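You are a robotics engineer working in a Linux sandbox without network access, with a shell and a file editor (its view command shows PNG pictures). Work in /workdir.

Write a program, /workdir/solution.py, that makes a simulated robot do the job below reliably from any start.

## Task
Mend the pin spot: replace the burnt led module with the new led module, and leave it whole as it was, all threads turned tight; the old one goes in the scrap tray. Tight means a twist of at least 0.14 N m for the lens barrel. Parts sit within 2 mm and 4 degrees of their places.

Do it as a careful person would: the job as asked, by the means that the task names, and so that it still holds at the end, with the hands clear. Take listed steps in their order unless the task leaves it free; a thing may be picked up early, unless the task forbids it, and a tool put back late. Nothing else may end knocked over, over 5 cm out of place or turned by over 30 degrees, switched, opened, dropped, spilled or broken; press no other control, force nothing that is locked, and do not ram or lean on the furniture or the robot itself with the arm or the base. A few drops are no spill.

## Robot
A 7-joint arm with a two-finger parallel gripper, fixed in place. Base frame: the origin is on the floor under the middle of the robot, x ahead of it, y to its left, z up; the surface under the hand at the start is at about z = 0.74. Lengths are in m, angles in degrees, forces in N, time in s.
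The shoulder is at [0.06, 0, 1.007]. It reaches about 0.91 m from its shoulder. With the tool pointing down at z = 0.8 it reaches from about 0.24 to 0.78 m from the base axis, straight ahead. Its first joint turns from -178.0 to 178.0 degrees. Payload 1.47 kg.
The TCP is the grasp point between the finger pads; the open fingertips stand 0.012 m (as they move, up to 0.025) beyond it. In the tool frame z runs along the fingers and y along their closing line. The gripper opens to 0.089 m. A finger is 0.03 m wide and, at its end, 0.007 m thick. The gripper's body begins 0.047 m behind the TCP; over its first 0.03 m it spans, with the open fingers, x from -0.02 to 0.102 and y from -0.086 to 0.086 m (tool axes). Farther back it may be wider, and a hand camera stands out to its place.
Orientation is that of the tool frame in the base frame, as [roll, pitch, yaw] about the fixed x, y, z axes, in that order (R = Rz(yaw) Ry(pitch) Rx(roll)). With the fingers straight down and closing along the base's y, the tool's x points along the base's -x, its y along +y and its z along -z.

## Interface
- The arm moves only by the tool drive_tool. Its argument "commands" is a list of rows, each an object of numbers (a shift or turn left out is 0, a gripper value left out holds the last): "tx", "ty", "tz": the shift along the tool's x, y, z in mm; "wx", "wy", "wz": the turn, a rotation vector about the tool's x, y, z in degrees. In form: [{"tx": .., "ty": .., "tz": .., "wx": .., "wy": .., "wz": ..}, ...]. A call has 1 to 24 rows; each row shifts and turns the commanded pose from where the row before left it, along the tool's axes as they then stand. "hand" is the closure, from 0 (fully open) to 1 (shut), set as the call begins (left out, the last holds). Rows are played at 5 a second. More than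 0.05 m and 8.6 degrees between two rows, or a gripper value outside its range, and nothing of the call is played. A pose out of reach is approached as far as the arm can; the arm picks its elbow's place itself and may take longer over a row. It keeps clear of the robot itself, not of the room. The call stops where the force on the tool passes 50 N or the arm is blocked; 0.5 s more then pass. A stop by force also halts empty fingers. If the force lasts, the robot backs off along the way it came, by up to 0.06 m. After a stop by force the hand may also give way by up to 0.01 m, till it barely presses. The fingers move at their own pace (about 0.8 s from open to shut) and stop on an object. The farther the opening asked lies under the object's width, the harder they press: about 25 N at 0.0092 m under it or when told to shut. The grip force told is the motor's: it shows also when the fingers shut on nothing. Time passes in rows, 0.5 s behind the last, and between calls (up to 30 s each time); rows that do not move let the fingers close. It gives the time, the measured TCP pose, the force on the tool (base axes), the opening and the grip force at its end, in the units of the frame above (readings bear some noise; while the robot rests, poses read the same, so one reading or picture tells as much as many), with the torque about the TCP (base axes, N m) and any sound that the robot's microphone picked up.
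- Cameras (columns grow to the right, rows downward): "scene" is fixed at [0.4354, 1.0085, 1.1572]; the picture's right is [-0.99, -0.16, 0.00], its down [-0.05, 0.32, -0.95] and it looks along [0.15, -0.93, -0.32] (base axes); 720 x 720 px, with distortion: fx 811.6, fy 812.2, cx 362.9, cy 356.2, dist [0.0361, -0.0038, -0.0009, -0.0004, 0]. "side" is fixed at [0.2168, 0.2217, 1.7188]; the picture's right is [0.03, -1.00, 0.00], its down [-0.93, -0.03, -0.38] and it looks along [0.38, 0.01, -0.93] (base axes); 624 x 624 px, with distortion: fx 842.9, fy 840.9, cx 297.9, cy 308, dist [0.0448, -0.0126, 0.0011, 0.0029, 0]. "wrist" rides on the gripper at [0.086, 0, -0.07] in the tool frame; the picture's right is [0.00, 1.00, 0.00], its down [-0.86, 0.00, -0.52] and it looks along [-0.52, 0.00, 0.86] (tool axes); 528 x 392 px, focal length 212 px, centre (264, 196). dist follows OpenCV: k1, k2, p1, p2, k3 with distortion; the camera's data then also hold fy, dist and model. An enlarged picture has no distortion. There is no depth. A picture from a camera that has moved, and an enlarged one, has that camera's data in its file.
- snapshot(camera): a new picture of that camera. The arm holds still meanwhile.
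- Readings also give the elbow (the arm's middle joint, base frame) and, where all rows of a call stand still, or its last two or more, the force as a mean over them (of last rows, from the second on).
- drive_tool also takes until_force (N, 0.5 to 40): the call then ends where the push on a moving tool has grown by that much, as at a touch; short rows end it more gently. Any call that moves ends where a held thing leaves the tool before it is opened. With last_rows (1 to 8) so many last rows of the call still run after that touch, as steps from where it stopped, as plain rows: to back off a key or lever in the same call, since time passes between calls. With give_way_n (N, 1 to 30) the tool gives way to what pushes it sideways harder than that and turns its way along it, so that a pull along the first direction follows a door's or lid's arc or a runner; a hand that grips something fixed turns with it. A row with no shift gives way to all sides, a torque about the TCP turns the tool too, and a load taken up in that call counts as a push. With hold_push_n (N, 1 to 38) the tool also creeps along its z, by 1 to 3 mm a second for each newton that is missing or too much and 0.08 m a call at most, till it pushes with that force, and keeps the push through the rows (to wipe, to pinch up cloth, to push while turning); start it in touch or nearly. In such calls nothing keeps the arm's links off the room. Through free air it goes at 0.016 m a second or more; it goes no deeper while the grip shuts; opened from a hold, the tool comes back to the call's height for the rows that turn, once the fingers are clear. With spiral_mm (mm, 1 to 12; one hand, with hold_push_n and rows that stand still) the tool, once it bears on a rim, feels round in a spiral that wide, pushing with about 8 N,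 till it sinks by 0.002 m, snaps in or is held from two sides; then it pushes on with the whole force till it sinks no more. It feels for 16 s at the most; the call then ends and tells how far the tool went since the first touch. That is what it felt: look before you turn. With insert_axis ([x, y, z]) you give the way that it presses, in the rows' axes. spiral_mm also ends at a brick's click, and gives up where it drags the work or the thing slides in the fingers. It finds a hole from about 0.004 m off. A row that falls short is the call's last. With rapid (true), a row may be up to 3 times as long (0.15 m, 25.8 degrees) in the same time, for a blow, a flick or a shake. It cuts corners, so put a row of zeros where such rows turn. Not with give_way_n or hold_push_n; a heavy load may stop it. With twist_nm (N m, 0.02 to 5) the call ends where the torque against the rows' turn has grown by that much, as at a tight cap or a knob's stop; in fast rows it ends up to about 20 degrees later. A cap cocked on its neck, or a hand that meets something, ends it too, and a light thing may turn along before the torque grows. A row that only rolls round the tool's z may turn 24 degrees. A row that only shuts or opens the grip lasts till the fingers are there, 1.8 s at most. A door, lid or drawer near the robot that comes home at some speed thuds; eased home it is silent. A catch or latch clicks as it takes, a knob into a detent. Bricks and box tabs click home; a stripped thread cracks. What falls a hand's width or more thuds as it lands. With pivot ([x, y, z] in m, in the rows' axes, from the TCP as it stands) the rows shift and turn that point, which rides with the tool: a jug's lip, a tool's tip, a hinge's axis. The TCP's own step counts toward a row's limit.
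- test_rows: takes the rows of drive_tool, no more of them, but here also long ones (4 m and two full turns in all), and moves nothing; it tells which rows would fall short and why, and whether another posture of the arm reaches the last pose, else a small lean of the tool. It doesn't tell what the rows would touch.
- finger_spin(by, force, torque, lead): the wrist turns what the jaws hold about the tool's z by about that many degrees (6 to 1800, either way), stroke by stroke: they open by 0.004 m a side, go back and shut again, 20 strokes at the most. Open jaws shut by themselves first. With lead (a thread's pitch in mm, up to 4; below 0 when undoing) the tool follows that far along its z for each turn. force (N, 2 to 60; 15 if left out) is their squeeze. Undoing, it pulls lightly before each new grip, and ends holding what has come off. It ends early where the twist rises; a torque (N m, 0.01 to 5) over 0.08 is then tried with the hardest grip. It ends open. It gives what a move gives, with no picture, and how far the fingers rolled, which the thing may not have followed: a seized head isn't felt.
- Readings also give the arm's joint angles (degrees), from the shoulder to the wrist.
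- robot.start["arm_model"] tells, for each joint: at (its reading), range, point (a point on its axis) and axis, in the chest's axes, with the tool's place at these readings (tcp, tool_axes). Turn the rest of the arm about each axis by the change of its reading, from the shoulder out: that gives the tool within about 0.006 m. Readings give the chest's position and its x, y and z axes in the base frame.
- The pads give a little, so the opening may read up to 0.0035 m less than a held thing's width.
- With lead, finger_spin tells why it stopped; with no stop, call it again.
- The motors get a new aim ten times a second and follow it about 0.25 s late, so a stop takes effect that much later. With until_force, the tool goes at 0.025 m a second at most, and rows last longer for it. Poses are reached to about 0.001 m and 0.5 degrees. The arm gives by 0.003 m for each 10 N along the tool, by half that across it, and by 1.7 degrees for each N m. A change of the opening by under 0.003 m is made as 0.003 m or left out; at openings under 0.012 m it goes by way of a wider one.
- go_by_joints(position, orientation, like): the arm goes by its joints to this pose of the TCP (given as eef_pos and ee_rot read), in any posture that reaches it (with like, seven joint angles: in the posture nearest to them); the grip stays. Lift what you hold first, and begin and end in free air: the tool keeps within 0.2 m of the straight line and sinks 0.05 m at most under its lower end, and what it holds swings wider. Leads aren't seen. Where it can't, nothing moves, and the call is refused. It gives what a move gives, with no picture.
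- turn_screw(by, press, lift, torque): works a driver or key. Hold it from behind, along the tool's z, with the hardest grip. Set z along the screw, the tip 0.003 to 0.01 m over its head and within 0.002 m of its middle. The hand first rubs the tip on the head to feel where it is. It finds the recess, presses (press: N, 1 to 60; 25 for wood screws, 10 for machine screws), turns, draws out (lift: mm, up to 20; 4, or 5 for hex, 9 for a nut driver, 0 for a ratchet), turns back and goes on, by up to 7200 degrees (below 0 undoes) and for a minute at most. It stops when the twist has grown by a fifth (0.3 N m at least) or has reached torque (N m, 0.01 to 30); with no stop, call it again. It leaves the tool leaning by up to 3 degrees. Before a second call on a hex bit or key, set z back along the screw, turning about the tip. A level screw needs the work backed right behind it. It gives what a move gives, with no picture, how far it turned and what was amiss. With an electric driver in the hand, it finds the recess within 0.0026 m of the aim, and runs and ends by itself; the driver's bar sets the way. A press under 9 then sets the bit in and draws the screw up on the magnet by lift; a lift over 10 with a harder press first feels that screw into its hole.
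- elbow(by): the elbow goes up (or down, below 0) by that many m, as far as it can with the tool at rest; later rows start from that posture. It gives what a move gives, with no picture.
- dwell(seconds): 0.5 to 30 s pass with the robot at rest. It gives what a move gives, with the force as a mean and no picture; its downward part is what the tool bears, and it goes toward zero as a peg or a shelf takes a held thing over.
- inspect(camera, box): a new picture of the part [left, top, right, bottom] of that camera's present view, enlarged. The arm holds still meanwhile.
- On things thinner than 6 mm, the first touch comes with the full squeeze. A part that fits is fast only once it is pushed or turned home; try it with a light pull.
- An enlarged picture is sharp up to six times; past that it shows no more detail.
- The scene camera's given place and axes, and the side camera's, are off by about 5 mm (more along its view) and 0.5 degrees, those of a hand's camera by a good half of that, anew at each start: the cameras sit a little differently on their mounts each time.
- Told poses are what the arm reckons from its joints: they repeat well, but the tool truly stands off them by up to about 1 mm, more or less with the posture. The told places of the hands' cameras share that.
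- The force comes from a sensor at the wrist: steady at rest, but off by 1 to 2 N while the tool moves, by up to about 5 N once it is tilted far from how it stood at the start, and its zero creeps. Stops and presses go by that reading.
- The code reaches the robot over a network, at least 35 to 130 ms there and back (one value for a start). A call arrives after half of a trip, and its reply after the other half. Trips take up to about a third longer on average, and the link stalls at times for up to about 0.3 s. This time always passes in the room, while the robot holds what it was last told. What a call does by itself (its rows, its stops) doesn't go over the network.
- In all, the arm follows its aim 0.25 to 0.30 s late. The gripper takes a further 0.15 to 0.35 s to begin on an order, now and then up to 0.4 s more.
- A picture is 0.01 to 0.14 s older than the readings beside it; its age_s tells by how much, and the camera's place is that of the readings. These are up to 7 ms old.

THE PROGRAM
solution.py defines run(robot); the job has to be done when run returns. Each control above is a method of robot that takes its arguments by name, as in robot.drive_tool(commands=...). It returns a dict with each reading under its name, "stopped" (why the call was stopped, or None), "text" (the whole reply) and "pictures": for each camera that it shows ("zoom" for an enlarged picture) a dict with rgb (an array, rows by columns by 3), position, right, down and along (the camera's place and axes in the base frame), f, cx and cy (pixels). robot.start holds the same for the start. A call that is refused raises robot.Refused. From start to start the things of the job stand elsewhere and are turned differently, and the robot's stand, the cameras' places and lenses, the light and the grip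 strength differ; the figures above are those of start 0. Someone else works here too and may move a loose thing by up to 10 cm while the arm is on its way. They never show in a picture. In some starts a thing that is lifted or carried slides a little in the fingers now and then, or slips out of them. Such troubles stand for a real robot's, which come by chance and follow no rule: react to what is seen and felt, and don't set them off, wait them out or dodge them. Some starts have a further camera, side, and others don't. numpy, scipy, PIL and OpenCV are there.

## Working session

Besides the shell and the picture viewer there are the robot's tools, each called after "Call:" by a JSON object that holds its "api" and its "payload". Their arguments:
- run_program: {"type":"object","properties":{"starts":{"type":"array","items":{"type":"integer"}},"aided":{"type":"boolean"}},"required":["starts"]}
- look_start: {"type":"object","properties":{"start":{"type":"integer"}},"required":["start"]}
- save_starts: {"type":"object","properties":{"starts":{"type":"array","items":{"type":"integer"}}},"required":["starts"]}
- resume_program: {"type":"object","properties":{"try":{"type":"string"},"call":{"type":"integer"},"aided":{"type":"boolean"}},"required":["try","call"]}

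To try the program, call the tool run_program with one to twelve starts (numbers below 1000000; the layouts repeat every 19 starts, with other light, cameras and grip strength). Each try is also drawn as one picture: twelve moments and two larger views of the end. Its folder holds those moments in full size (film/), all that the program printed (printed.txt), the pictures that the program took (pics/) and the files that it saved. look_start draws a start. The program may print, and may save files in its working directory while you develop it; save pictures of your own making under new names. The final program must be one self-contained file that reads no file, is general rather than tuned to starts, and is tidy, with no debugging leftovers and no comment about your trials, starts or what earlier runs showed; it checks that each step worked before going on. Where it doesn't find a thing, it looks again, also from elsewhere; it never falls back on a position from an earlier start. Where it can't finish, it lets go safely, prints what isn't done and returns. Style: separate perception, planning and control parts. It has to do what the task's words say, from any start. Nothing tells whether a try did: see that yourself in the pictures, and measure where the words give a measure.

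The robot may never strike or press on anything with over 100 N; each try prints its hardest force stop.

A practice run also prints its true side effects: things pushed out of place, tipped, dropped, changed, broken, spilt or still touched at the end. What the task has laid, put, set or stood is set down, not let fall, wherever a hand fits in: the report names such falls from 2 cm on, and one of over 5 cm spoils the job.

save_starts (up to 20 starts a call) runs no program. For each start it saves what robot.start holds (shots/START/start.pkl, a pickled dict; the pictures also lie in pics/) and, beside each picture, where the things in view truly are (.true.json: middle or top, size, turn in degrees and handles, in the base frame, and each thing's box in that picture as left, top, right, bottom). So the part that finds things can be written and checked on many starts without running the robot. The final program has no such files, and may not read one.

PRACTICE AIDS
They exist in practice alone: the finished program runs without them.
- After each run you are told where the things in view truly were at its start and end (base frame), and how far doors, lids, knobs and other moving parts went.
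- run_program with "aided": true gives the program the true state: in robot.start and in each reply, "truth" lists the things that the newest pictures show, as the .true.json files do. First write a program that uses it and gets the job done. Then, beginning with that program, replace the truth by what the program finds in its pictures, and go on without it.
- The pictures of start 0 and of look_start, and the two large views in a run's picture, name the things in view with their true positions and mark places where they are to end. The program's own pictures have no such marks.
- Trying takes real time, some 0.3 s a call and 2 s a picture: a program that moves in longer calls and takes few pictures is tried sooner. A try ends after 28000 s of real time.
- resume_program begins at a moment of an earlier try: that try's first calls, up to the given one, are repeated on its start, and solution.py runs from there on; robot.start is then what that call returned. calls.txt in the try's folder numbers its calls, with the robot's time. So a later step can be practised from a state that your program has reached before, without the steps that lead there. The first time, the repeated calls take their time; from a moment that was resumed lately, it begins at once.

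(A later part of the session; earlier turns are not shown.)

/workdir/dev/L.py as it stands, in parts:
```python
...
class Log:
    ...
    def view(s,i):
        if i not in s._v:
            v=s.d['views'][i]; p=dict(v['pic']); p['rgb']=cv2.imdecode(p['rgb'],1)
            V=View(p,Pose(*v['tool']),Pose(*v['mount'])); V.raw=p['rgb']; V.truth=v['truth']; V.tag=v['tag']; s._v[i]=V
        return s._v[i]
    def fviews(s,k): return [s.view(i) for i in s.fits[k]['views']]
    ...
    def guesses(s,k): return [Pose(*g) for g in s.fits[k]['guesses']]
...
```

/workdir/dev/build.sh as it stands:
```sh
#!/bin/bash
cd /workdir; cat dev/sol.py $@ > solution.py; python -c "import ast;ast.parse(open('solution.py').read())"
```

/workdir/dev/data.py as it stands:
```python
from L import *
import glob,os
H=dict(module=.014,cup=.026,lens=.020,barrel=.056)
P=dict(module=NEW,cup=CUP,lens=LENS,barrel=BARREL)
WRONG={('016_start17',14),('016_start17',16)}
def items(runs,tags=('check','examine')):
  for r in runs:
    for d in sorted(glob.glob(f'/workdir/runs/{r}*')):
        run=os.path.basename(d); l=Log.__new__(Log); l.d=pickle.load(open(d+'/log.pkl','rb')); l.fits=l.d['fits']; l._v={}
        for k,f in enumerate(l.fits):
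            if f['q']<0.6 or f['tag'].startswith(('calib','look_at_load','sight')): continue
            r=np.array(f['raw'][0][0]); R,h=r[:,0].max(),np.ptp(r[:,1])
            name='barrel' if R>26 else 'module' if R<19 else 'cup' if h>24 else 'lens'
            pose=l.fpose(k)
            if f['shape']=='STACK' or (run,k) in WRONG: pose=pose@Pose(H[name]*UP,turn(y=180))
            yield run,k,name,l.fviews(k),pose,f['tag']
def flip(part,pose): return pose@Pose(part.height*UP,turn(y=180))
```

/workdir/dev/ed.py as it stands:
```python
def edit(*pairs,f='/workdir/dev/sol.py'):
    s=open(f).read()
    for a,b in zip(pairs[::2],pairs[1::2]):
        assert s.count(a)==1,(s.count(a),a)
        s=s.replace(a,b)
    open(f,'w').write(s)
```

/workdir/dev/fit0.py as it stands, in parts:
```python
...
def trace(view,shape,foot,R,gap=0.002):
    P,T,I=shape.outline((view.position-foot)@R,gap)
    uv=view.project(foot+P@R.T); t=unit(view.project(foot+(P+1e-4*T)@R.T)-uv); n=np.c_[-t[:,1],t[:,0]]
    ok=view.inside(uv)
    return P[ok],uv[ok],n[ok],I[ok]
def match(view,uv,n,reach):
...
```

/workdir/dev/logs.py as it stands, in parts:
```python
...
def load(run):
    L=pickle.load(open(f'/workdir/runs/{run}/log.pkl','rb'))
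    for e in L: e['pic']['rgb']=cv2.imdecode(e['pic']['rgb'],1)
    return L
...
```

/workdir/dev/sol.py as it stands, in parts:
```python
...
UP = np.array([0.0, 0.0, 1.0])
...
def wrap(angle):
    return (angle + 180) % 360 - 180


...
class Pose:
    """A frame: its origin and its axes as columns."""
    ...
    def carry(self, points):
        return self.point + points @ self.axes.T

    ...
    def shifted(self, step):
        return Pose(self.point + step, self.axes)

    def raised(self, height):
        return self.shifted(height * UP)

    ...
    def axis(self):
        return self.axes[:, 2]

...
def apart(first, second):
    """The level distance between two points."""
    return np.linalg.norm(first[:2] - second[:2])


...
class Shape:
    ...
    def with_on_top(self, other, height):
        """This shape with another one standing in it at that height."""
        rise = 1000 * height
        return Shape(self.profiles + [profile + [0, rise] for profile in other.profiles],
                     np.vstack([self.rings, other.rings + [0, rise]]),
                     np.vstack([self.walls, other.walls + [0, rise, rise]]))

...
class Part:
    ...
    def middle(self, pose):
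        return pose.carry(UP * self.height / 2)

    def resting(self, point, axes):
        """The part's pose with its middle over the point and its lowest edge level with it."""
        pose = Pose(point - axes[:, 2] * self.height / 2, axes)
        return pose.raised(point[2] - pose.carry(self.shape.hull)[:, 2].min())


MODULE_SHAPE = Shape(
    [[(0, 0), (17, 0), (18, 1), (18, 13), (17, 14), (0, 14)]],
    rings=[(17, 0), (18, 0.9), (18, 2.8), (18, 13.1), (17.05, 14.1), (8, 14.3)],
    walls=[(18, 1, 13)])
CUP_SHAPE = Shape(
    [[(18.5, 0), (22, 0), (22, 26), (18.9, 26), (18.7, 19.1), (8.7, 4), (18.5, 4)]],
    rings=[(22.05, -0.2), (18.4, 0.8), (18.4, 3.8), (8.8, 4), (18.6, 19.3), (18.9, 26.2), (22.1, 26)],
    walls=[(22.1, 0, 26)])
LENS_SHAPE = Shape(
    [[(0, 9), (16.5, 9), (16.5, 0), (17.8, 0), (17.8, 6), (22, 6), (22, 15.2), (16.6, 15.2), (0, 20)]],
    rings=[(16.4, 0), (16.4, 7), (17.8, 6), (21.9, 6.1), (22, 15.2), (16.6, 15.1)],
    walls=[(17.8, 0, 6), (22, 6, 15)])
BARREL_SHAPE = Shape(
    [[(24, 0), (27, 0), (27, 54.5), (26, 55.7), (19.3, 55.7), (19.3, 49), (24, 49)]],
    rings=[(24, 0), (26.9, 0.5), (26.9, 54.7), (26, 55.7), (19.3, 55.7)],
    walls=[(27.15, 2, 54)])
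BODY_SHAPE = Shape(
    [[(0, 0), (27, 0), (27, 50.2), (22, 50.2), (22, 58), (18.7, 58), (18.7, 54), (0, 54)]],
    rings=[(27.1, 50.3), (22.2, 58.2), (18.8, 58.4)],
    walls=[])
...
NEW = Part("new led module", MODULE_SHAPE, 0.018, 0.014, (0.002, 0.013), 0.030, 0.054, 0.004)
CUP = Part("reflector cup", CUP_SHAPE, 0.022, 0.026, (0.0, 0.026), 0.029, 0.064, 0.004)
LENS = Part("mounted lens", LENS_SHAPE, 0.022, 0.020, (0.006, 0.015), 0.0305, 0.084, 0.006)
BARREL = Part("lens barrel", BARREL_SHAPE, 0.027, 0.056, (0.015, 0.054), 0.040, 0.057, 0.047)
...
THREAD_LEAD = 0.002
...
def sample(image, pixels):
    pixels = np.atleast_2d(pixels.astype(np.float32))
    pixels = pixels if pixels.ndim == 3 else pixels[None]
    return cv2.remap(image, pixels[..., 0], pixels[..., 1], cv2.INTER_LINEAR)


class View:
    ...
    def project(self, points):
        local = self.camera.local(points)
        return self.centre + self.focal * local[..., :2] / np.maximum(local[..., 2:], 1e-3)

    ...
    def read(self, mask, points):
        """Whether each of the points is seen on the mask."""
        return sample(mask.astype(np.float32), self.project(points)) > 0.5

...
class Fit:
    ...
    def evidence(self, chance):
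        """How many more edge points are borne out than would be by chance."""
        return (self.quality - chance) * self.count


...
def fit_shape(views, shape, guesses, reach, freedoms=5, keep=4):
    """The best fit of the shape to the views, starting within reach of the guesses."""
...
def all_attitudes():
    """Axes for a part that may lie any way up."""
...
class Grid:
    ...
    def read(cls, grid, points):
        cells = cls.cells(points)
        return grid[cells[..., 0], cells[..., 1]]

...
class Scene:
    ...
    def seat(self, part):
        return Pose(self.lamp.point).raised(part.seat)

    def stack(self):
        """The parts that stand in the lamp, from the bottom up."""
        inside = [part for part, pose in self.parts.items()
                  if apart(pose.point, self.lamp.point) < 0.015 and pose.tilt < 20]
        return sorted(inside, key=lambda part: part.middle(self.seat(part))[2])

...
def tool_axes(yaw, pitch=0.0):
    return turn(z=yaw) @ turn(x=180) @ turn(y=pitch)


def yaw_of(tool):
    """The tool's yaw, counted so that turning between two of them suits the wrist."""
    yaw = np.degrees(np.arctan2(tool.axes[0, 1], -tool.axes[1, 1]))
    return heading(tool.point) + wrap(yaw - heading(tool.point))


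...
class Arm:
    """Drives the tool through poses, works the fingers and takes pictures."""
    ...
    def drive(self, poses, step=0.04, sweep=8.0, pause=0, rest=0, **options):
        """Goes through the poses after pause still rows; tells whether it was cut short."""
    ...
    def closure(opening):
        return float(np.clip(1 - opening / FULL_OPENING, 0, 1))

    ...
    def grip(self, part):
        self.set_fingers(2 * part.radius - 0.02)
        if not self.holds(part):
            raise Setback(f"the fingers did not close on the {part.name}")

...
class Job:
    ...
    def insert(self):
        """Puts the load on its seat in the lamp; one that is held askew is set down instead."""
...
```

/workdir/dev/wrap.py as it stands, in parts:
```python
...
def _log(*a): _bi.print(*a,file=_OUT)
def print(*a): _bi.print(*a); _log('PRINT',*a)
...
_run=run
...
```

```bash
cd /workdir/dev; cp sol.py /tmp/sol_before_vote.py; cat > /tmp/e2.py <<'E'
import sys; sys.path.insert(0,'/workdir/dev')
from ed import edit
edit('''    def nearest_edges(self, pixels, normals, reach):
''','''    def agreement(self, pixels, normals):
        """1 at pixels on a clear edge with that normal, 0 off edges, -1 on edges square to it."""
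        return (sample(self.edge_field, pixels)[0] * doubled_angles(normals)).sum(axis=1)

    def nearest_edges(self, pixels, normals, reach):
''',
'''class View:
    """A picture''','''def doubled_angles(vectors):
    """The vectors with their angles doubled and lengths squared: opposite ones come out alike."""
    a, b = vectors[..., 0], vectors[..., 1]
    return np.stack([a * a - b * b, 2 * a * b], axis=-1).astype(np.float32)


class View:
    """A picture''',
'''        doubled = np.dstack([(self.dx ** 2 - self.dy ** 2).sum(axis=2),
                             (2 * self.dx * self.dy).sum(axis=2)])
''','''        doubled = doubled_angles(np.stack([self.dx, self.dy], axis=-1)).sum(axis=2)
''',
'''    for (u, v), (a, b) in zip(np.int32(pixels + 0.5), normals):
        window = field[v:v + 2 * span + 1:stride, u:u + 2 * span + 1:stride]
        votes = votes + window @ np.float32([a * a - b * b, 2 * a * b])
''','''    for (u, v), direction in zip(np.int32(pixels + 0.5), doubled_angles(normals)):
        votes = votes + field[v:v + 2 * span + 1:stride, u:u + 2 * span + 1:stride] @ direction
''',
'''    return Fit(pose, float(np.mean(clarity * (np.abs(solution.fun) <= 1.2 * clarity))), len(clarity))
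''','''    closeness = clarity * (np.abs(solution.fun) <= 1.2 * clarity)
    agreement = np.concatenate([view.agreement(view.project(pose.carry(points)), normals)
                                for view, points, normals, *_ in matches])
    return Fit(pose, float(np.mean([closeness, agreement])), len(clarity))
''')
E
python /tmp/e2.py
cat > _d.py <<'E'
from data import *
import collections
G=collections.defaultdict(list)
rng=np.random.default_rng(0)
for run,k,name,vs,pose,tag in items(sys.argv[1:]):
    part=P[name]
    if len(vs)==1:
        if rng.random()>0.5: continue
        g=lambda p:[pose.raised(h) for h in (0,-.004,.004)]+[flip(p,pose)]
        fits={n:fit_shape(vs,p.shape,g(p),0.012) for n,p in P.items()}
    else:
        vs=[vs[0],vs[2]] if len(vs)>2 else vs
        point=part.middle(pose)*[1,1,0]+np.r_[rng.uniform(-.015,.015,2),pose.carry(part.shape.hull)[:,2].min()]
        fits={n:fit_shape(vs,p.shape,[p.resting(point,a) for a in all_attitudes()],0.04,keep=10) for n,p in P.items()}
    f=fits.pop(name); b=fit_shape(vs,part.shape,[flip(part,f.pose)],0.006)
    ok=f.pose.axis@pose.axis>.99 and np.linalg.norm(f.pose.point-pose.point)<.002
    if not ok: print('WRONG',run,k,name,f.pose.tilt,pose.tilt)
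    w=max(fits,key=lambda n:fits[n].quality)
    G[name,int(round(pose.tilt/90)),len(vs)].append((f.quality,(f.evidence(.45)-b.evidence(.45))/f.count,fits[w].quality,w))
for key in sorted(G):
    q,m,wq,w=zip(*G[key]); print(key,len(q),'q min %.2f med %.2f | flip margin min %.2f med %.2f | wrong part max %.2f (%s) med %.2f'%(min(q),np.median(q),min(m),np.median(m),max(wq),w[np.argmax(wq)],np.median(wq)))
E
(python _d.py 012 013 014 > /tmp/d1.txt &  python _d.py 015 016 > /tmp/d2.txt; wait); cat /tmp/d1.txt; echo; cat /tmp/d2.txt
```

```text
WRONG 012_start6 16 module 0.7532962876022963 2.2159598041459265
('barrel', 0, 1) 27 q min 0.74 med 0.81 | flip margin min 0.27 med 0.32 | wrong part max 0.49 (cup) med 0.36
('barrel', 1, 2) 4 q min 0.75 med 0.76 | flip margin min 0.16 med 0.18 | wrong part max 0.34 (lens) med 0.30
('barrel', 2, 2) 2 q min 0.80 med 0.82 | flip margin min 0.26 med 0.27 | wrong part max 0.37 (module) med 0.33
('cup', 0, 1) 10 q min 0.80 med 0.87 | flip margin min 0.13 med 0.18 | wrong part max 0.60 (lens) med 0.50
('cup', 1, 2) 1 q min 0.83 med 0.83 | flip margin min 0.10 med 0.10 | wrong part max 0.42 (lens) med 0.42
('cup', 2, 2) 1 q min 0.93 med 0.93 | flip margin min 0.14 med 0.14 | wrong part max 0.53 (lens) med 0.53
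('lens', 0, 1) 9 q min 0.87 med 0.92 | flip margin min 0.28 med 0.38 | wrong part max 0.47 (module) med 0.45
('lens', 0, 2) 2 q min 0.89 med 0.89 | flip margin min 0.23 med 0.26 | wrong part max 0.56 (module) med 0.53
('lens', 1, 2) 5 q min 0.82 med 0.88 | flip margin min 0.27 med 0.30 | wrong part max 0.44 (module) med 0.40
('lens', 2, 2) 1 q min 0.88 med 0.88 | flip margin min 0.21 med 0.21 | wrong part max 0.64 (module) med 0.64
('module', 0, 1) 20 q min 0.76 med 0.90 | flip margin min 0.09 med 0.15 | wrong part max 0.61 (lens) med 0.44
('module', 1, 2) 14 q min 0.81 med 0.85 | flip margin min 0.16 med 0.20 | wrong part max 0.36 (lens) med 0.33
('module', 2, 2) 3 q min 0.83 med 0.88 | flip margin min 0.05 med 0.06 | wrong part max 0.45 (lens) med 0.41

('barrel', 0, 1) 57 q min 0.71 med 0.79 | flip margin min 0.24 med 0.30 | wrong part max 0.49 (cup) med 0.39
('barrel', 0, 2) 1 q min 0.77 med 0.77 | flip margin min 0.31 med 0.31 | wrong part max 0.39 (lens) med 0.39
('cup', 0, 1) 31 q min 0.77 med 0.88 | flip margin min 0.11 med 0.17 | wrong part max 0.53 (lens) med 0.50
('cup', 0, 2) 3 q min 0.80 med 0.81 | flip margin min 0.08 med 0.09 | wrong part max 0.63 (module) med 0.61
('cup', 1, 2) 2 q min 0.79 med 0.80 | flip margin min 0.06 med 0.07 | wrong part max 0.38 (lens) med 0.38
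('lens', 0, 1) 33 q min 0.85 med 0.92 | flip margin min 0.25 med 0.33 | wrong part max 0.49 (module) med 0.44
('module', 0, 1) 49 q min 0.72 med 0.88 | flip margin min 0.10 med 0.17 | wrong part max 0.61 (lens) med 0.41
('module', 0, 2) 2 q min 0.83 med 0.85 | flip margin min 0.12 med 0.16 | wrong part max 0.56 (cup) med 0.52
```

```bash
cd /workdir/dev; cat > _e.py <<'E'
from data import *
import collections
order=[NEW,CUP,LENS]
shapes=[BODY_SHAPE]
for p in order: shapes.append(shapes[-1].with_on_top(p.shape,p.seat))
S={'MODULE_SHAPE':MODULE_SHAPE,'CUP_SHAPE':CUP_SHAPE,'LENS_SHAPE':LENS_SHAPE,'BARREL_SHAPE':BARREL_SHAPE}
G=collections.defaultdict(list)
for r in sys.argv[1:]:
  for d in sorted(glob.glob(f'/workdir/runs/{r}*')):
    l=Log.__new__(Log); l.d=pickle.load(open(d+'/log.pkl','rb')); l.fits=l.d['fits']; l._v={}
    last={}
    for k,f in enumerate(l.fits):
        t=f['tag'].split('<')[0]
        if t=='sight_lamp': last[f['views'][0]]=k
        if t in('look_at_load','calibrate'):
            G[t,f['shape']].append((fit_shape(l.fviews(k),S[f['shape']],l.guesses(k),f['reach'],f['freedoms']).quality,))
    for k in last.values():
        n=len(l.fits[k]['raw'][0])-1; v=l.fviews(k); g=l.guesses(k)[:1]
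        fs=[fit_shape(v,s,g,0.015,freedoms=2) for s in shapes]
        ev=[f.evidence(.3) for f in fs]
        far=fit_shape(v,shapes[n],[g[0].shifted(np.array([.03,.02,0]))],0.015,freedoms=2).quality
        G['lamp',n].append((fs[n].quality,ev[n]-ev[n-1] if n else 0, ev[n]-ev[n+1] if n<3 else 0,far))
for key in sorted(G,key=str):
    a=np.array(G[key]); print(key,len(a),'min',a.min(0).round(2),'med',np.median(a,0).round(2),'max',a.max(0).round(2))
E
(python _e.py 014 015 > /tmp/d1.txt &  python _e.py 016 > /tmp/d2.txt; wait); cat /tmp/d1.txt; echo; cat /tmp/d2.txt
```

```text
('calibrate', 'BARREL_SHAPE') 50 min [0.63] med [0.75] max [0.81]
('lamp', 0) 10 min [0.51 0.   2.9  0.07] med [ 0.55  0.   13.18  0.09] max [ 0.62  0.   16.85  0.11]
('lamp', 1) 10 min [  0.62  52.77 100.36   0.05] med [  0.68  71.83 113.88   0.1 ] max [  0.7   77.57 126.4    0.12]
('lamp', 2) 10 min [ 0.6  82.08 72.59  0.04] med [  0.66 107.45 101.91   0.06] max [  0.73 122.12 109.72   0.1 ]
('lamp', 3) 10 min [ 0.65 76.96  0.    0.05] med [ 0.7  93.58  0.    0.06] max [  0.8  100.38   0.     0.1 ]
('look_at_load', 'BARREL_SHAPE') 20 min [0.65] med [0.73] max [0.81]
('look_at_load', 'CUP_SHAPE') 20 min [0.61] med [0.7] max [0.78]
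('look_at_load', 'LENS_SHAPE') 20 min [0.8] med [0.86] max [0.91]
('look_at_load', 'MODULE_SHAPE') 20 min [0.72] med [0.79] max [0.83]

('calibrate', 'BARREL_SHAPE') 60 min [0.64] med [0.74] max [0.83]
('lamp', 0) 12 min [0.49 0.   5.97 0.07] med [ 0.59  0.   12.39  0.11] max [ 0.65  0.   24.9   0.12]
('lamp', 1) 12 min [ 0.6  52.72 98.57  0.06] med [  0.69  73.6  115.61   0.1 ] max [  0.71  81.33 128.23   0.13]
('lamp', 2) 12 min [ 0.62 80.79 76.35  0.03] med [  0.68 114.91  98.2    0.06] max [  0.75 131.11 124.92   0.12]
('lamp', 3) 12 min [ 0.69 76.    0.    0.05] med [ 0.73 91.15  0.    0.06] max [ 0.8  95.04  0.    0.15]
('look_at_load', 'BARREL_SHAPE') 24 min [0.64] med [0.75] max [0.8]
('look_at_load', 'CUP_SHAPE') 27 min [0.54] med [0.7] max [0.79]
('look_at_load', 'LENS_SHAPE') 24 min [0.79] med [0.86] max [0.92]
('look_at_load', 'MODULE_SHAPE') 24 min [0.71] med [0.78] max [0.85]
```

```bash
cd /workdir/dev; cat > /tmp/e3.py <<'E'
import sys; sys.path.insert(0,'/workdir/dev')
from ed import edit
edit('fit.quality > 0.6 and looks','fit.quality > 0.62 and looks',
'best.quality > 0.36 else','best.quality > 0.33 else',
'''                if pose and all(np.linalg.norm(other.middle(place) - part.middle(pose)) > 0.008
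                                for other, place in scene.parts.items()):
                    return pose
''','''                if pose and scene.admits(part, pose):
                    return pose
''',
'''    def move_lamp(self, point):
''','''    def admits(self, part, pose):
        """Whether the part can be there: neither sunk into the lamp nor inside another part."""
        if part is BARREL:      # it is hollow and goes over all of them
            return True
        middle = part.middle(pose)
        sunk = part.middle(self.seat(part))[2] - middle[2] > 0.004
        return not (sunk and apart(middle, self.lamp.point) < 0.015) and all(
            np.linalg.norm(other.middle(place) - middle) > 0.008 for other, place in self.parts.items())

    def move_lamp(self, point):
''')
E
python /tmp/e3.py; cd ..; grep -n "turn_barrel<screw\|tighten<\|turn_back<screw" runs/016_start14/trace.txt | tail -16 | cut -c1-170; grep -n "" runs/016_start14/calls.txt | sed -n 250,262p | cut -c1-120; grep "turn_barrel<unscrew" runs/016_start14/trace.txt | head -3 | cut -c1-170
```

```text
308:248 turn_back<screw_tight<close_lamp 11 {'hand': 0.26} 413.5 [0.5894, 0.1, 0.8321] [179.9, -0.1, 170.8] F [-0.2, -0.2, 0.1] Tz 0.01 w 0.0657 0.1   J [20.5, 22.9, -10.
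309:249 turn_barrel<screw_tight<close_lamp 1 {'hand': 0.62} 414.9 [0.5896, 0.1, 0.832] [-180.0, 0.1, 170.7] F [0.1, -0.2, 0.1] Tz 0.02 w 0.0532 27.6   J [20.6, 22.9, -10.
310:250 turn_barrel<screw_tight<close_lamp 8 {'twist_nm': 0.12} 417.1 [0.5898, 0.1003, 0.8313] [-180.0, 0.0, 50.6] F [-0.4, 0.4, -0.1] Tz -0.01 w 0.0532 27.7   J [39.6, 2
312:251 turn_back<screw_tight<close_lamp 11 {'hand': 0.26} 420.4 [0.5893, 0.0999, 0.8316] [-180.0, -0.1, 171.0] F [-0.2, 0.1, -0.1] Tz 0.02 w 0.0657 0.1   J [20.2, 22.9, 
313:252 turn_barrel<screw_tight<close_lamp 1 {'hand': 0.62} 421.6 [0.5891, 0.1002, 0.8308] [179.9, -0.2, 170.9] F [-0.8, 0.4, -0.2] Tz 0.02 w 0.0536 27.8   J [20.2, 23.0,
314:253 turn_barrel<screw_tight<close_lamp 8 {'twist_nm': 0.12} 423.9 [0.5903, 0.101, 0.8302] [180.0, -0.2, 62.5] F [-1.1, 1.8, -0.4] Tz -0.2 w 0.0536 28.1 stopped in row
315:254 turn_back<screw_tight<close_lamp 11 {'hand': 0.26} 427.3 [0.5893, 0.1001, 0.8303] [180.0, 0.0, 171.7] F [0.1, 0.0, -0.4] Tz 0.01 w 0.0657 0.0   J [19.7, 23.0, -9.
316:255 tighten<screw_tight<close_lamp 1 {'hand': 0.62} 428.5 [0.5897, 0.1001, 0.8307] [180.0, 0.1, 171.4] F [-0.2, 1.7, 0.7] Tz 0.04 w 0.0528 27.9   J [19.7, 23.0, -9.8,
317:256 tighten<screw_tight<close_lamp 2  429.5 [0.5897, 0.1001, 0.8307] [180.0, 0.1, 170.3] F [0.0, 0.8, -0.2] Tz 0.22 w 0.0528 27.9   J [19.9, 23.0, -9.9, 110.9, 5.3, 4
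318:257 tighten<screw_tight<close_lamp 2  430.5 [0.5897, 0.1001, 0.8307] [-180.0, 0.1, 168.8] F [-0.6, 0.3, -0.2] Tz 0.23 w 0.0528 27.7   J [20.0, 23.0, -10.1, 110.8, 5.4
319:258 tighten<screw_tight<close_lamp 2  431.6 [0.5897, 0.1001, 0.8307] [180.0, 0.1, 167.2] F [-0.1, 0.3, -0.3] Tz 0.25 w 0.0528 28.3   J [20.2, 23.0, -10.3, 110.8, 5.5,
320:259 tighten<screw_tight<close_lamp 2  432.6 [0.5897, 0.1001, 0.8307] [180.0, 0.1, 165.8] F [-0.1, 0.3, -0.3] Tz 0.26 w 0.0528 28.0   J [20.4, 23.0, -10.5, 110.8, 5.6,
321:260 tighten<screw_tight<close_lamp 2  433.6 [0.5897, 0.1001, 0.8307] [180.0, 0.1, 164.2] F [-0.2, 0.0, -0.4] Tz 0.25 w 0.0528 27.9   J [20.6, 23.0, -10.7, 110.8, 5.7,
322:261 tighten<screw_tight<close_lamp 2  434.6 [0.5897, 0.1001, 0.8307] [180.0, 0.1, 162.6] F [-0.1, -0.1, -0.3] Tz 0.25 w 0.0528 28.1   J [20.8, 23.1, -10.9, 110.8, 5.8
323:262 tighten<screw_tight<close_lamp 2  435.7 [0.5897, 0.1002, 0.8306] [-180.0, 0.1, 161.3] F [-0.3, -0.3, -0.2] Tz 0.26 w 0.0528 28.1   J [22.9, 23.2, -13.2, 110.8, 7.
324:263 tighten<screw_tight<close_lamp 2  436.7 [0.5897, 0.1002, 0.8306] [180.0, 0.1, 160.6] F [-0.1, -1.1, -0.4] Tz 0.82 w 0.0532 27.9   J [23.0, 23.2, -13.3, 110.8, 7.1
250:250 417.1 s drive_tool
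251:251 420.4 s drive_tool
252:252 421.6 s drive_tool
253:253 423.9 s drive_tool
254:254 427.3 s drive_tool
255:255 428.5 s drive_tool
256:256 429.5 s drive_tool
257:257 430.5 s drive_tool
258:258 431.6 s drive_tool
259:259 432.6 s drive_tool
260:260 433.6 s drive_tool
261:261 434.6 s drive_tool
262:262 435.7 s drive_tool
26 turn_barrel<unscrew<take_apart 1 {'hand': 0.62} 55.5 [0.5897, 0.1001, 0.8322] [179.9, -0.2, 50.5] F [0.5, -0.5, -0.3] Tz 0.0 w 0.0532 27.3   J [27.5, 23.5, -18.3, 110.
27 turn_barrel<unscrew<take_apart 6  57.4 [0.59, 0.0998, 0.8328] [179.9, 0.1, 171.0] F [0.1, -0.1, -0.1] Tz 0.04 w 0.0532 28.1   J [9.2, 22.4, 1.5, 110.8, -0.7, 46.6, -15
29 turn_barrel<unscrew<take_apart 1 {'hand': 0.62} 62.2 [0.5898, 0.0998, 0.8321] [-179.9, -0.1, 50.8] F [-0.2, 0.2, 0.1] Tz 0.0 w 0.0532 27.8   J [26.9, 23.5, -17.6, 110.
```

```bash
cd /workdir; cat > dev/twist.py <<'E'

def _main(robot):
    arm=Arm(robot); arm.grip(BARREL); t=arm.pose; y0=yaw_of(t); idle=arm.torque[2]
    def go(a):
        arm.drive([Pose(t.point+UP*THREAD_LEAD*a/360,tool_axes(y0+a))],rest=2); return round(a,1),round(float(wrap(yaw_of(arm.pose)-y0)),1),round(float(arm.torque[2]-idle),2)
    if y0<100:
        print('undo from the start',[go(a)[1:] for a in np.arange(1.5,60,3)]); return
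    a=0; o=[]
    while a>-40:
        a-=1.5; o.append(go(a))
        if o[-1][2]>0.4: break
    print('on',[x[1:] for x in o])
    a0=a
    print('undo',[go(a)[1:] for a in np.arange(a0+1.5,a0+25,3)])
    print('on',[go(a)[1:] for a in np.arange(a0+21,a0-1,-3)])
    print('over',[go(a)[1:] for a in np.arange(a0,a0-9,-.75)])
E
dev/build.sh dev/wrap.py dev/twist.py
```

```text
(no output)
```

Call:
{"api": "resume_program", "payload": {"try": "016_start14", "call": 25, "aided": true}}

```text
start 14: the program ran to its end; ended at 80 s after 21 calls; force stops 0; side effects: ps barrel is still touched; picture: runs/017_start14/film.png
truly, at the start (base frame, m): new led module middle [0.443, -0.032, 0.747], turned 29.0 degrees; reflector cup middle [0.59, 0.1, 0.817], turned -90.0 degrees; mounted lens middle [0.59, 0.1, 0.834], turned -90.0 degrees; lens barrel middle [0.59, 0.1, 0.819], turned -90.0 degrees; burnt led module middle [0.59, 0.1, 0.801], turned -90.0 degrees; scrap top [0.616, -0.062, 0.744], turned 156.0 degrees; scrap tray middle [0.616, -0.062, 0.752], turned 156.0 degrees; pin spot body middle [0.59, 0.1, 0.769], turned -90.0 degrees
truly, at the end (base frame, m): new led module middle [0.443, -0.032, 0.747], turned 29.0 degrees; reflector cup middle [0.59, 0.1, 0.817], turned -90.0 degrees; mounted lens middle [0.59, 0.1, 0.834], turned -90.0 degrees; lens barrel middle [0.59, 0.1, 0.819], turned -31.0 degrees; burnt led module middle [0.59, 0.1, 0.801], turned -90.0 degrees; scrap top [0.616, -0.062, 0.744], turned 156.0 degrees; pin spot body middle [0.59, 0.1, 0.769], turned -90.0 degrees; scrap tray middle [0.616, -0.062, 0.752], turned 156.0 degrees; pin spot leaflet middle [0.81, 0.146, 0.873], turned -92.0 degrees
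undo from the start [(1.1, -0.23), (4.2, -0.25), (7.1, -0.22), (10.4, -0.19), (13.2, -0.18), (16.4, -0.13), (19.2, -0.12), (22.6, -0.06), (25.5, -0.05), (28.7, -0.03), (31.7, -0.02), (34.7, -0.04), (37.6, -0.04), (40.5, -0.03), (43.5, -0.03), (46.6, -0.04), (49.6, -0.03), (52.7, -0.04), (55.3, -0.04), (58.5, -0.04)]
```

Call:
{"api": "resume_program", "payload": {"try": "016_start14", "call": 254, "aided": true}}

```text
start 14: the program ran to its end; ended at 473 s after 37 calls; force stops 0; side effects: ps barrel is still touched; picture: runs/018_start14/film.png
truly, at the start (base frame, m): new led module middle [0.443, -0.032, 0.747], turned 29.0 degrees; reflector cup middle [0.59, 0.1, 0.817], turned -90.0 degrees; mounted lens middle [0.59, 0.1, 0.834], turned -90.0 degrees; lens barrel middle [0.59, 0.1, 0.819], turned -90.0 degrees; burnt led module middle [0.59, 0.1, 0.801], turned -90.0 degrees; scrap top [0.616, -0.062, 0.744], turned 156.0 degrees; scrap tray middle [0.616, -0.062, 0.752], turned 156.0 degrees; pin spot body middle [0.59, 0.1, 0.769], turned -90.0 degrees
truly, at the end (base frame, m): reflector cup middle [0.59, 0.1, 0.817], turned -104.0 degrees; mounted lens middle [0.59, 0.1, 0.834], turned -93.0 degrees; lens barrel middle [0.589, 0.1, 0.819], turned -93.0 degrees; burnt led module middle [0.615, -0.065, 0.751], turned -137.0 degrees; scrap top [0.616, -0.062, 0.744], turned 156.0 degrees; pin spot body middle [0.589, 0.1, 0.769], turned -93.0 degrees; scrap tray middle [0.616, -0.062, 0.752], turned 156.0 degrees; pin spot leaflet middle [0.81, 0.146, 0.873], turned -92.0 degrees
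on [(-1.4, 0.19), (-2.8, 0.19), (-4.5, 0.21), (-5.8, 0.22), (-7.2, 0.22), (-9.1, 0.21), (-10.2, 0.33), (-10.9, 0.76)]
undo [(-10.8, 0.03), (-7.9, -0.11), (-5.4, -0.28), (-2.3, -0.25), (0.9, -0.25), (3.8, -0.22), (6.9, -0.18), (9.8, -0.14)]
on [(9.0, 0.13), (6.0, 0.14), (3.0, 0.16), (0.1, 0.2), (-3.1, 0.2), (-6.0, 0.21), (-7.9, 0.69), (-11.1, 0.74)]
over [(-11.1, 0.74), (-11.8, 0.71), (-12.5, 0.74), (-13.1, 0.75), (-14.0, 0.73), (-14.8, 0.71), (-15.5, 0.72), (-16.6, 0.56), (-17.1, 0.71), (-18.0, 0.68), (-19.1, 0.53), (-19.7, 0.51)]
```

```bash
cd /workdir; cat > dev/drop.py <<'E'

class _Dropper:
    RATE=0.022; MOST=3
    def __init__(s,r):
        s._r=r; s.start=r.start; s.Refused=r.Refused; s.count=0; s.job=None
        s.rng=np.random.default_rng(int(np.asarray(r.start['pictures']['wrist']['rgb']).sum()))
    def __getattr__(s,n): return getattr(s._r,n)
    def drive_tool(s,commands,**k):
        part=s.job.load
        if part and not k and s.count<s.MOST and len(commands)>2 and s.rng.random()<s.RATE*len(commands):
            s.count+=1; i=int(s.rng.integers(1,len(commands)-1))
            _log('INJECT drop',part.name,'row',i,'of',len(commands))
            s._r.drive_tool(commands=commands[:i])
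            s._r.drive_tool(commands=commands[i:i+4],hand=Arm.closure(2*part.radius+0.006))
            r=dict(s._r.drive_tool(commands=[{'tz':0.0}]*4))
            r['stopped']='the held thing left the tool'
            return r
        return s._r.drive_tool(commands=commands,**k)
def _main(robot):
    d=_Dropper(robot); init=Job.__init__
    def _i(self,r): init(self,r); d.job=self
    Job.__init__=_i
    _run(d)
E
dev/build.sh dev/wrap.py dev/drop.py
```

```text
(no output)
```

Call:
{"api": "run_program", "payload": {"starts": [22,23,25,26,27,28,29,30,31,32], "aided": true}}

```text
start 22: the program ran to its end; ended at 546 s after 320 calls; force stops 0; side effects: none; picture: runs/019_start22/film.png
truly, at the start (base frame, m): new led module middle [0.459, 0.063, 0.747], turned 155.0 degrees; reflector cup middle [0.64, 0.2, 0.817], turned -90.0 degrees; mounted lens middle [0.64, 0.2, 0.834], turned -90.0 degrees; lens barrel middle [0.64, 0.2, 0.819], turned -90.0 degrees; burnt led module middle [0.64, 0.2, 0.801], turned -90.0 degrees; scrap top [0.632, -0.043, 0.744], turned -171.0 degrees
truly, at the end (base frame, m): new led module middle [0.639, 0.2, 0.801], turned 155.0 degrees; reflector cup middle [0.639, 0.2, 0.817], turned -77.0 degrees; mounted lens middle [0.639, 0.2, 0.834], turned -87.0 degrees; lens barrel middle [0.639, 0.2, 0.819], turned -83.0 degrees; burnt led module middle [0.635, -0.045, 0.751], turned -108.0 degrees; scrap top [0.632, -0.043, 0.744], turned -171.0 degrees; scrap tray middle [0.632, -0.043, 0.752], turned -171.0 degrees; pin spot body middle [0.639, 0.2, 0.769], turned -90.0 degrees
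Trying again: the part slipped out of the fingers.
Trying again: the part slipped out of the fingers.
The pin spot is mended and the burnt led module is in the scrap tray.

start 23: the program ran to its end; ended at 574 s after 320 calls; force stops 0; side effects: none; picture: runs/019_start23/film.png
truly, at the start (base frame, m): new led module middle [0.653, -0.012, 0.747], turned -17.0 degrees; reflector cup middle [0.69, 0.25, 0.817], turned -90.0 degrees; mounted lens middle [0.69, 0.25, 0.834], turned -90.0 degrees; lens barrel middle [0.69, 0.25, 0.819], turned -90.0 degrees; burnt led module middle [0.69, 0.25, 0.801], turned -90.0 degrees; scrap top [0.729, 0.094, 0.744], turned 25.0 degrees
truly, at the end (base frame, m): new led module middle [0.69, 0.25, 0.801], turned -17.0 degrees; reflector cup middle [0.69, 0.251, 0.817], turned -95.0 degrees; mounted lens middle [0.69, 0.25, 0.834], turned -85.0 degrees; lens barrel middle [0.69, 0.25, 0.819], turned -100.0 degrees; burnt led module middle [0.73, 0.095, 0.751], turned -83.0 degrees; scrap top [0.729, 0.094, 0.744], turned 25.0 degrees
Trying again: the part slipped out of the fingers.
Trying again: the part slipped out of the fingers.
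Trying again: the part slipped out of the fingers.
The pin spot is mended and the burnt led module is in the scrap tray.

start 25: the program ran to its end; ended at 642 s after 344 calls; force stops 0; side effects: none; picture: runs/019_start25/film.png
truly, at the start (base frame, m): new led module middle [0.533, 0.09, 0.747], turned -78.0 degrees; reflector cup middle [0.64, 0.25, 0.817], turned -90.0 degrees; mounted lens middle [0.64, 0.25, 0.834], turned -90.0 degrees; lens barrel middle [0.64, 0.25, 0.819], turned -90.0 degrees; burnt led module middle [0.64, 0.25, 0.801], turned -90.0 degrees; scrap top [0.632, -0.018, 0.744], turned -92.0 degrees; scrap tray middle [0.632, -0.018, 0.752], turned -92.0 degrees
truly, at the end (base frame, m): new led module middle [0.639, 0.25, 0.801], turned -76.0 degrees; reflector cup middle [0.639, 0.25, 0.817], turned -93.0 degrees; mounted lens middle [0.76, 0.148, 0.751], turned -76.0 degrees; lens barrel middle [0.49, 0.257, 0.768], turned -90.0 degrees; burnt led module middle [0.635, -0.02, 0.751], turned -75.0 degrees; scrap top [0.632, -0.018, 0.744], turned -92.0 degrees; scrap tray middle [0.632, -0.018, 0.752], turned -92.0 degrees
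Trying again: the part slipped out of the fingers.
Trying again: the part slipped out of the fingers.
Trying again: the part slipped out of the fingers.
Trying again: there is no room to grasp the mounted lens.
Trying again: there is no room to grasp the mounted lens.
Trying again: there is no room to grasp the mounted lens.
Trying again: there is no room to grasp the mounted lens.
Trying again: there is no room to grasp the mounted lens.
Trying again: there is no room to grasp the mounted lens.
Trying again: there is no room to grasp the mounted lens.
Stopped: could not move the mounted lens (there is no room to grasp the mounted lens). Not done: fit the new led module, the cup, the lens and the barrel; screw the lens barrel tight; see that the burnt led module is still in the tray.

start 26: the program ran to its end; ended at 652 s after 383 calls; force stops 0; side effects: none; picture: runs/019_start26/film.png
truly, at the start (base frame, m): new led module middle [0.603, 0.174, 0.747], turned 126.0 degrees; reflector cup middle [0.59, 0.3, 0.817], turned -90.0 degrees; mounted lens middle [0.59, 0.3, 0.834], turned -90.0 degrees; lens barrel middle [0.59, 0.3, 0.819], turned -90.0 degrees; burnt led module middle [0.59, 0.3, 0.801], turned -90.0 degrees; scrap top [0.496, 0.003, 0.744], turned -178.0 degrees; scrap tray middle [0.496, 0.003, 0.752], turned -178.0 degrees; pin spot body middle [0.59, 0.3, 0.769], turned -90.0 degrees
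truly, at the end (base frame, m): new led module middle [0.59, 0.301, 0.801], turned 43.0 degrees; reflector cup middle [0.59, 0.301, 0.817], turned -89.0 degrees; mounted lens middle [0.59, 0.301, 0.834], turned -87.0 degrees; lens barrel middle [0.59, 0.3, 0.819], turned 34.0 degrees; burnt led module middle [0.495, 0.0, 0.751], turned -110.0 degrees; scrap top [0.496, 0.003, 0.744], turned -178.0 degrees; scrap tray middle [0.496, 0.003, 0.752], turned -178.0 degrees
Trying again: the part slipped out of the fingers.
Trying again: the part slipped out of the fingers.
Trying again: the part slipped out of the fingers.
The pin spot is mended and the burnt led module is in the scrap tray.

start 27: the program ran to its end; ended at 609 s after 345 calls; force stops 0; side effects: none; picture: runs/019_start27/film.png
truly, at the start (base frame, m): new led module middle [0.511, 0.068, 0.747], turned -105.0 degrees; reflector cup middle [0.59, 0.2, 0.817], turned -90.0 degrees; mounted lens middle [0.59, 0.2, 0.834], turned -90.0 degrees; lens barrel middle [0.59, 0.2, 0.819], turned -90.0 degrees; burnt led module middle [0.59, 0.2, 0.801], turned -90.0 degrees; scrap top [0.647, -0.039, 0.744], turned 71.0 degrees; pin spot body middle [0.59, 0.2, 0.769], turned -90.0 degrees; scrap tray middle [0.647, -0.039, 0.752], turned 71.0 degrees
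truly, at the end (base frame, m): new led module middle [0.59, 0.2, 0.801], turned -115.0 degrees; reflector cup middle [0.59, 0.2, 0.817], turned -100.0 degrees; mounted lens middle [0.59, 0.2, 0.834], turned -100.0 degrees; lens barrel middle [0.59, 0.2, 0.819], turned -89.0 degrees; burnt led module middle [0.647, -0.051, 0.751], turned -90.0 degrees; scrap top [0.647, -0.039, 0.744], turned 71.0 degrees; scrap tray middle [0.647, -0.039, 0.752], turned 71.0 degrees; pin spot body middle [0.59, 0.2, 0.769], turned -90.0 degrees
Trying again: the part slipped out of the fingers.
Trying again: the fingers did not close on the burnt led module.
Trying again: the part slipped out of the fingers.
Trying again: the part slipped out of the fingers.
The pin spot is mended and the burnt led module is in the scrap tray.

start 28: the program ran to its end; ended at 662 s after 325 calls; force stops 0; side effects: none; picture: runs/019_start28/film.png
truly, at the start (base frame, m): new led module middle [0.434, 0.062, 0.747], turned -34.0 degrees; reflector cup middle [0.59, 0.25, 0.817], turned -90.0 degrees; mounted lens middle [0.59, 0.25, 0.834], turned -90.0 degrees; lens barrel middle [0.59, 0.25, 0.819], turned -90.0 degrees; burnt led module middle [0.59, 0.25, 0.801], turned -90.0 degrees; scrap top [0.612, -0.014, 0.744], turned -102.0 degrees; pin spot body middle [0.59, 0.25, 0.769], turned -90.0 degrees; pin spot leaflet middle [0.789, 0.34, 0.873], turned -92.0 degrees
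truly, at the end (base frame, m): new led module middle [0.59, 0.251, 0.801], turned -38.0 degrees; reflector cup middle [0.49, 0.233, 0.753], turned -122.0 degrees; mounted lens middle [0.519, 0.39, 0.75], turned -95.0 degrees; lens barrel middle [0.445, 0.255, 0.768], turned 19.0 degrees; burnt led module middle [0.609, -0.02, 0.751], turned -77.0 degrees; scrap top [0.612, -0.014, 0.744], turned -102.0 degrees; scrap tray middle [0.612, -0.014, 0.752], turned -102.0 degrees
Trying again: the part slipped out of the fingers.
Trying again: the part slipped out of the fingers.
Trying again: the part slipped out of the fingers.
Trying again: there is no room to set the reflector cup down.
Trying again: there is no room to set the reflector cup down.
Trying again: there is no room to set the reflector cup down.
Trying again: there is no room to set the reflector cup down.
Trying again: there is no room to set the reflector cup down.
Trying again: there is no room to set the reflector cup down.
Stopped: could not move the reflector cup (there is no room to set the reflector cup down). Not done: fit the new led module, the cup, the lens and the barrel; screw the lens barrel tight; see that the burnt led module is still in the tray.

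start 29: the program ran to its end; ended at 1534 s after 701 calls; force stops 0; side effects: none; picture: runs/019_start29/film.png
truly, at the start (base frame, m): new led module middle [0.444, -0.008, 0.747], turned -1.0 degrees; reflector cup middle [0.59, 0.15, 0.817], turned -90.0 degrees; mounted lens middle [0.59, 0.15, 0.834], turned -90.0 degrees; lens barrel middle [0.59, 0.15, 0.819], turned -90.0 degrees; burnt led module middle [0.59, 0.15, 0.801], turned -90.0 degrees; scrap top [0.579, -0.035, 0.744], turned -18.0 degrees; scrap tray middle [0.579, -0.035, 0.752], turned -18.0 degrees
truly, at the end (base frame, m): new led module middle [0.589, 0.15, 0.801], turned -5.0 degrees; reflector cup middle [0.589, 0.151, 0.817], turned -69.0 degrees; mounted lens middle [0.621, 0.206, 0.76], turned -81.0 degrees; lens barrel middle [0.446, 0.151, 0.768], turned -97.0 degrees; burnt led module middle [0.575, -0.039, 0.751], turned -130.0 degrees; scrap top [0.579, -0.035, 0.744], turned -18.0 degrees; scrap tray middle [0.579, -0.035, 0.752], turned -18.0 degrees; pin spot body middle [0.59, 0.15, 0.769], turned -90.0 degrees
Trying again: the part slipped out of the fingers.
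Trying again: the part slipped out of the fingers.
Trying again: the part slipped out of the fingers.
Trying again: the arm was stopped on its way.
Trying again: the arm was stopped on its way.
Trying again: the arm was stopped on its way.
Trying again: the arm was stopped on its way.
Trying again: the arm was stopped on its way.
Trying again: the arm was stopped on its way.
Trying again: the arm was stopped on its way.
Stopped: could not move the mounted lens (the arm was stopped on its way). Not done: fit the new led module, the cup, the lens and the barrel; screw the lens barrel tight; see that the burnt led module is still in the tray.

start 30: the program ran to its end; ended at 418 s after 241 calls; force stops 0; side effects: none; picture: runs/019_start30/film.png
truly, at the start (base frame, m): new led module middle [0.636, 0.046, 0.747], turned -162.0 degrees; reflector cup middle [0.59, 0.2, 0.817], turned -90.0 degrees; mounted lens middle [0.59, 0.2, 0.834], turned -90.0 degrees; lens barrel middle [0.59, 0.2, 0.819], turned -90.0 degrees; burnt led module middle [0.59, 0.2, 0.801], turned -90.0 degrees; scrap top [0.61, -0.09, 0.744], turned -102.0 degrees; pin spot body middle [0.59, 0.2, 0.769], turned -90.0 degrees
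truly, at the end (base frame, m): new led module middle [0.636, 0.046, 0.747], turned -162.0 degrees; reflector cup middle [0.52, 0.06, 0.753], turned -93.0 degrees; mounted lens middle [0.446, 0.195, 0.75], turned -94.0 degrees; lens barrel middle [0.596, 0.345, 0.768], turned -87.0 degrees; burnt led module middle [0.63, -0.015, 0.758], turned 110.0 degrees; scrap top [0.61, -0.091, 0.744], turned -103.0 degrees; scrap tray middle [0.61, -0.091, 0.752], turned -103.0 degrees; pin spot body middle [0.59, 0.2, 0.769], turned -90.0 degrees
Trying again: the part slipped out of the fingers.
Trying again: there is no room to grasp the burnt led module.
Trying again: there is no room to grasp the burnt led module.
Trying again: there is no room to grasp the burnt led module.
Trying again: there is no room to grasp the burnt led module.
Trying again: there is no room to grasp the burnt led module.
Trying again: there is no room to grasp the burnt led module.
Trying again: there is no room to grasp the burnt led module.
Stopped: could not move the burnt led module (there is no room to grasp the burnt led module). Not done: put the burnt led module in the scrap tray; fit the new led module, the cup, the lens and the barrel; screw the lens barrel tight; see that the burnt led module is still in the tray.

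start 31: the program ran to its end; ended at 575 s after 345 calls; force stops 0; side effects: none; picture: runs/019_start31/film.png
truly, at the start (base frame, m): new led module middle [0.75, -0.061, 0.747], turned 1.0 degrees; reflector cup middle [0.69, 0.1, 0.817], turned -90.0 degrees; mounted lens middle [0.69, 0.1, 0.834], turned -90.0 degrees; lens barrel middle [0.69, 0.1, 0.819], turned -90.0 degrees; burnt led module middle [0.69, 0.1, 0.801], turned -90.0 degrees; scrap top [0.605, -0.035, 0.744], turned -8.0 degrees; pin spot body middle [0.69, 0.1, 0.769], turned -90.0 degrees
truly, at the end (base frame, m): new led module middle [0.69, 0.101, 0.801], turned 30.0 degrees; reflector cup middle [0.69, 0.101, 0.817], turned -89.0 degrees; mounted lens middle [0.69, 0.1, 0.834], turned -80.0 degrees; lens barrel middle [0.69, 0.1, 0.819], turned -73.0 degrees; burnt led module middle [0.606, -0.04, 0.751], turned -103.0 degrees; scrap top [0.605, -0.035, 0.744], turned -8.0 degrees; scrap tray middle [0.605, -0.035, 0.752], turned -8.0 degrees; pin spot body middle [0.69, 0.1, 0.769], turned -90.0 degrees
Trying again: the part slipped out of the fingers.
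Trying again: the part slipped out of the fingers.
Trying again: the part slipped out of the fingers.
The pin spot is mended and the burnt led module is in the scrap tray.

start 32: the program ran to its end; ended at 567 s after 322 calls; force stops 0; side effects: none; picture: runs/019_start32/film.png
truly, at the start (base frame, m): new led module middle [0.704, -0.023, 0.747], turned -83.0 degrees; reflector cup middle [0.64, 0.1, 0.817], turned -90.0 degrees; mounted lens middle [0.64, 0.1, 0.834], turned -90.0 degrees; lens barrel middle [0.64, 0.1, 0.819], turned -90.0 degrees; burnt led module middle [0.64, 0.1, 0.801], turned -90.0 degrees; scrap top [0.542, -0.097, 0.744], turned 90.0 degrees; pin spot body middle [0.64, 0.1, 0.769], turned -90.0 degrees; scrap tray middle [0.542, -0.097, 0.752], turned 90.0 degrees
truly, at the end (base frame, m): new led module middle [0.64, 0.101, 0.801], turned -81.0 degrees; mounted lens middle [0.48, 0.21, 0.75], turned 137.0 degrees; lens barrel middle [0.49, 0.106, 0.768], turned 48.0 degrees; burnt led module middle [0.54, -0.099, 0.751], turned -27.0 degrees; scrap top [0.542, -0.097, 0.744], turned 90.0 degrees; scrap tray middle [0.542, -0.097, 0.752], turned 90.0 degrees; pin spot body middle [0.64, 0.1, 0.769], turned -90.0 degrees
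Trying again: the part slipped out of the fingers.
Trying again: the part slipped out of the fingers.
Trying again: the part slipped out of the fingers.
Trying again: the part slipped out of the fingers.
Trying again: the arm was stopped on its way.
Trying again: the arm was stopped on its way.
Trying again: the arm was stopped on its way.
Trying again: the arm was stopped on its way.
Trying again: the arm was stopped on its way.
Stopped: could not move the mounted lens (the arm was stopped on its way). Not done: fit the new led module, the cup, the lens and the barrel; screw the lens barrel tight; see that the burnt led module is still in the tray.
The hand could not be taken clear: the arm was stopped on its way.
```

```bash
cd /workdir; cat > dev/ev.py <<'E'
import sys,glob,re,os
for d in sorted(glob.glob(f'/workdir/runs/{sys.argv[1]}*'),key=lambda s:int(s.split('start')[1])):
    T=open(d+'/trace.txt').read().split('\n'); print('==',os.path.basename(d))
    last={}
    for i,l in enumerate(T):
        m=re.match(r'\s+TRUE (.*?) \[(.*)\] foot (\S+) yaw (\S+) tilt (\S+)',l)
        if m: last[m.group(1)]=(m.group(2),m.group(5))
        if l.startswith('INJECT'):
            name=re.match(r'INJECT drop (.*) row',l).group(1); at=last.get(name); land=None; n=0
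            for x in T[i+1:]:
                m=re.match(r'\s+TRUE (.*?) \[(.*)\] foot (\S+) yaw (\S+) tilt (\S+)',x)
                if m and m.group(1)==name:
                    n+=1; land=(m.group(2),m.group(5))
                    if n==1: at=land
                if ' pick<' in x or '<pick' in x: break
            print('  line',i+1,name,'from',at,'->',land)
E
python dev/ev.py 019
```

```text
== 019_start22
  line 86 lens barrel from ('0.517, 0.192, 0.789', '1') -> ('0.492, 0.194, 0.768', '0')
  line 136 reflector cup from ('0.606, 0.225, 0.837', '0') -> ('0.591, 0.238, 0.763', '0')
== 019_start23
  line 106 mounted lens from ('0.654, 0.186, 0.841', '0') -> ('0.643, 0.161, 0.75', '0')
  line 134 reflector cup from ('0.612, 0.33, 0.79', '0') -> ('0.602, 0.338, 0.753', '0')
  line 161 burnt led module from ('0.718, 0.182, 0.811', '0') -> ('0.723, 0.165, 0.747', '0')
== 019_start25
  line 85 lens barrel from ('0.517, 0.25, 0.788', '0') -> ('0.49, 0.257, 0.768', '0')
  line 137 reflector cup from ('0.619, 0.231, 0.84', '0') -> ('0.594, 0.201, 0.763', '0')
  line 272 mounted lens from ('0.649, 0.255, 0.864', '1') -> ('0.76, 0.148, 0.751', '3')
== 019_start26
  line 112 mounted lens from ('0.572, 0.345, 0.853', '0') -> ('0.557, 0.453, 0.75', '0')
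  line 190 new led module from ('0.711, 0.209, 0.747', '0') -> ('0.711, 0.209, 0.747', '0')
  line 224 new led module from ('0.653, 0.249, 0.832', '0') -> ('0.685, 0.276, 0.747', '180')
== 019_start27
  line 152 burnt led module from ('0.614, 0.129, 0.812', '0') -> ('0.619, 0.11, 0.747', '0')
  line 188 burnt led module from ('0.627, -0.02, 0.785', '0') -> ('0.647, -0.051, 0.751', '0')
  line 235 new led module from ('0.591, 0.2, 0.81', '0') -> ('0.59, 0.2, 0.801', '0')
== 019_start28
  line 122 mounted lens from ('0.52, 0.39, 0.768', '0') -> ('0.519, 0.39, 0.75', '0')
  line 225 reflector cup from ('0.519, 0.106, 0.766', '1') -> ('0.535, 0.121, 0.753', '0')
  line 251 reflector cup from ('0.61, 0.231, 0.837', '1') -> ('0.654, 0.188, 0.759', '161')
== 019_start29
  line 190 new led module from ('0.589, 0.151, 0.81', '0') -> ('0.59, 0.15, 0.801', '0')
  line 218 reflector cup from ('0.566, 0.167, 0.84', '0') -> ('0.569, 0.132, 0.81', '42')
  line 295 mounted lens from ('0.609, 0.219, 0.841', '1') -> ('0.621, 0.206, 0.76', '0')
== 019_start30
  line 153 burnt led module from ('0.589, 0.2, 0.821', '0') -> ('0.63, -0.015, 0.758', '90')
== 019_start31
  line 181 new led module from ('0.744, -0.023, 0.747', '0') -> ('0.744, -0.023, 0.747', '0')
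  line 203 new led module from ('0.742, -0.008, 0.769', '0') -> ('0.741, 0.011, 0.747', '0')
  line 316 lens barrel from ('0.549, 0.102, 0.788', '0') -> ('0.554, 0.1, 0.768', '0')
== 019_start32
  line 141 mounted lens from ('0.64, 0.255, 0.768', '0') -> ('0.64, 0.255, 0.75', '0')
  line 193 burnt led module from ('0.616, 0.0, 0.799', '1') -> ('0.612, -0.011, 0.747', '0')
  line 294 mounted lens from ('0.669, 0.119, 0.867', '1') -> ('0.693, -0.001, 0.75', '180')
```

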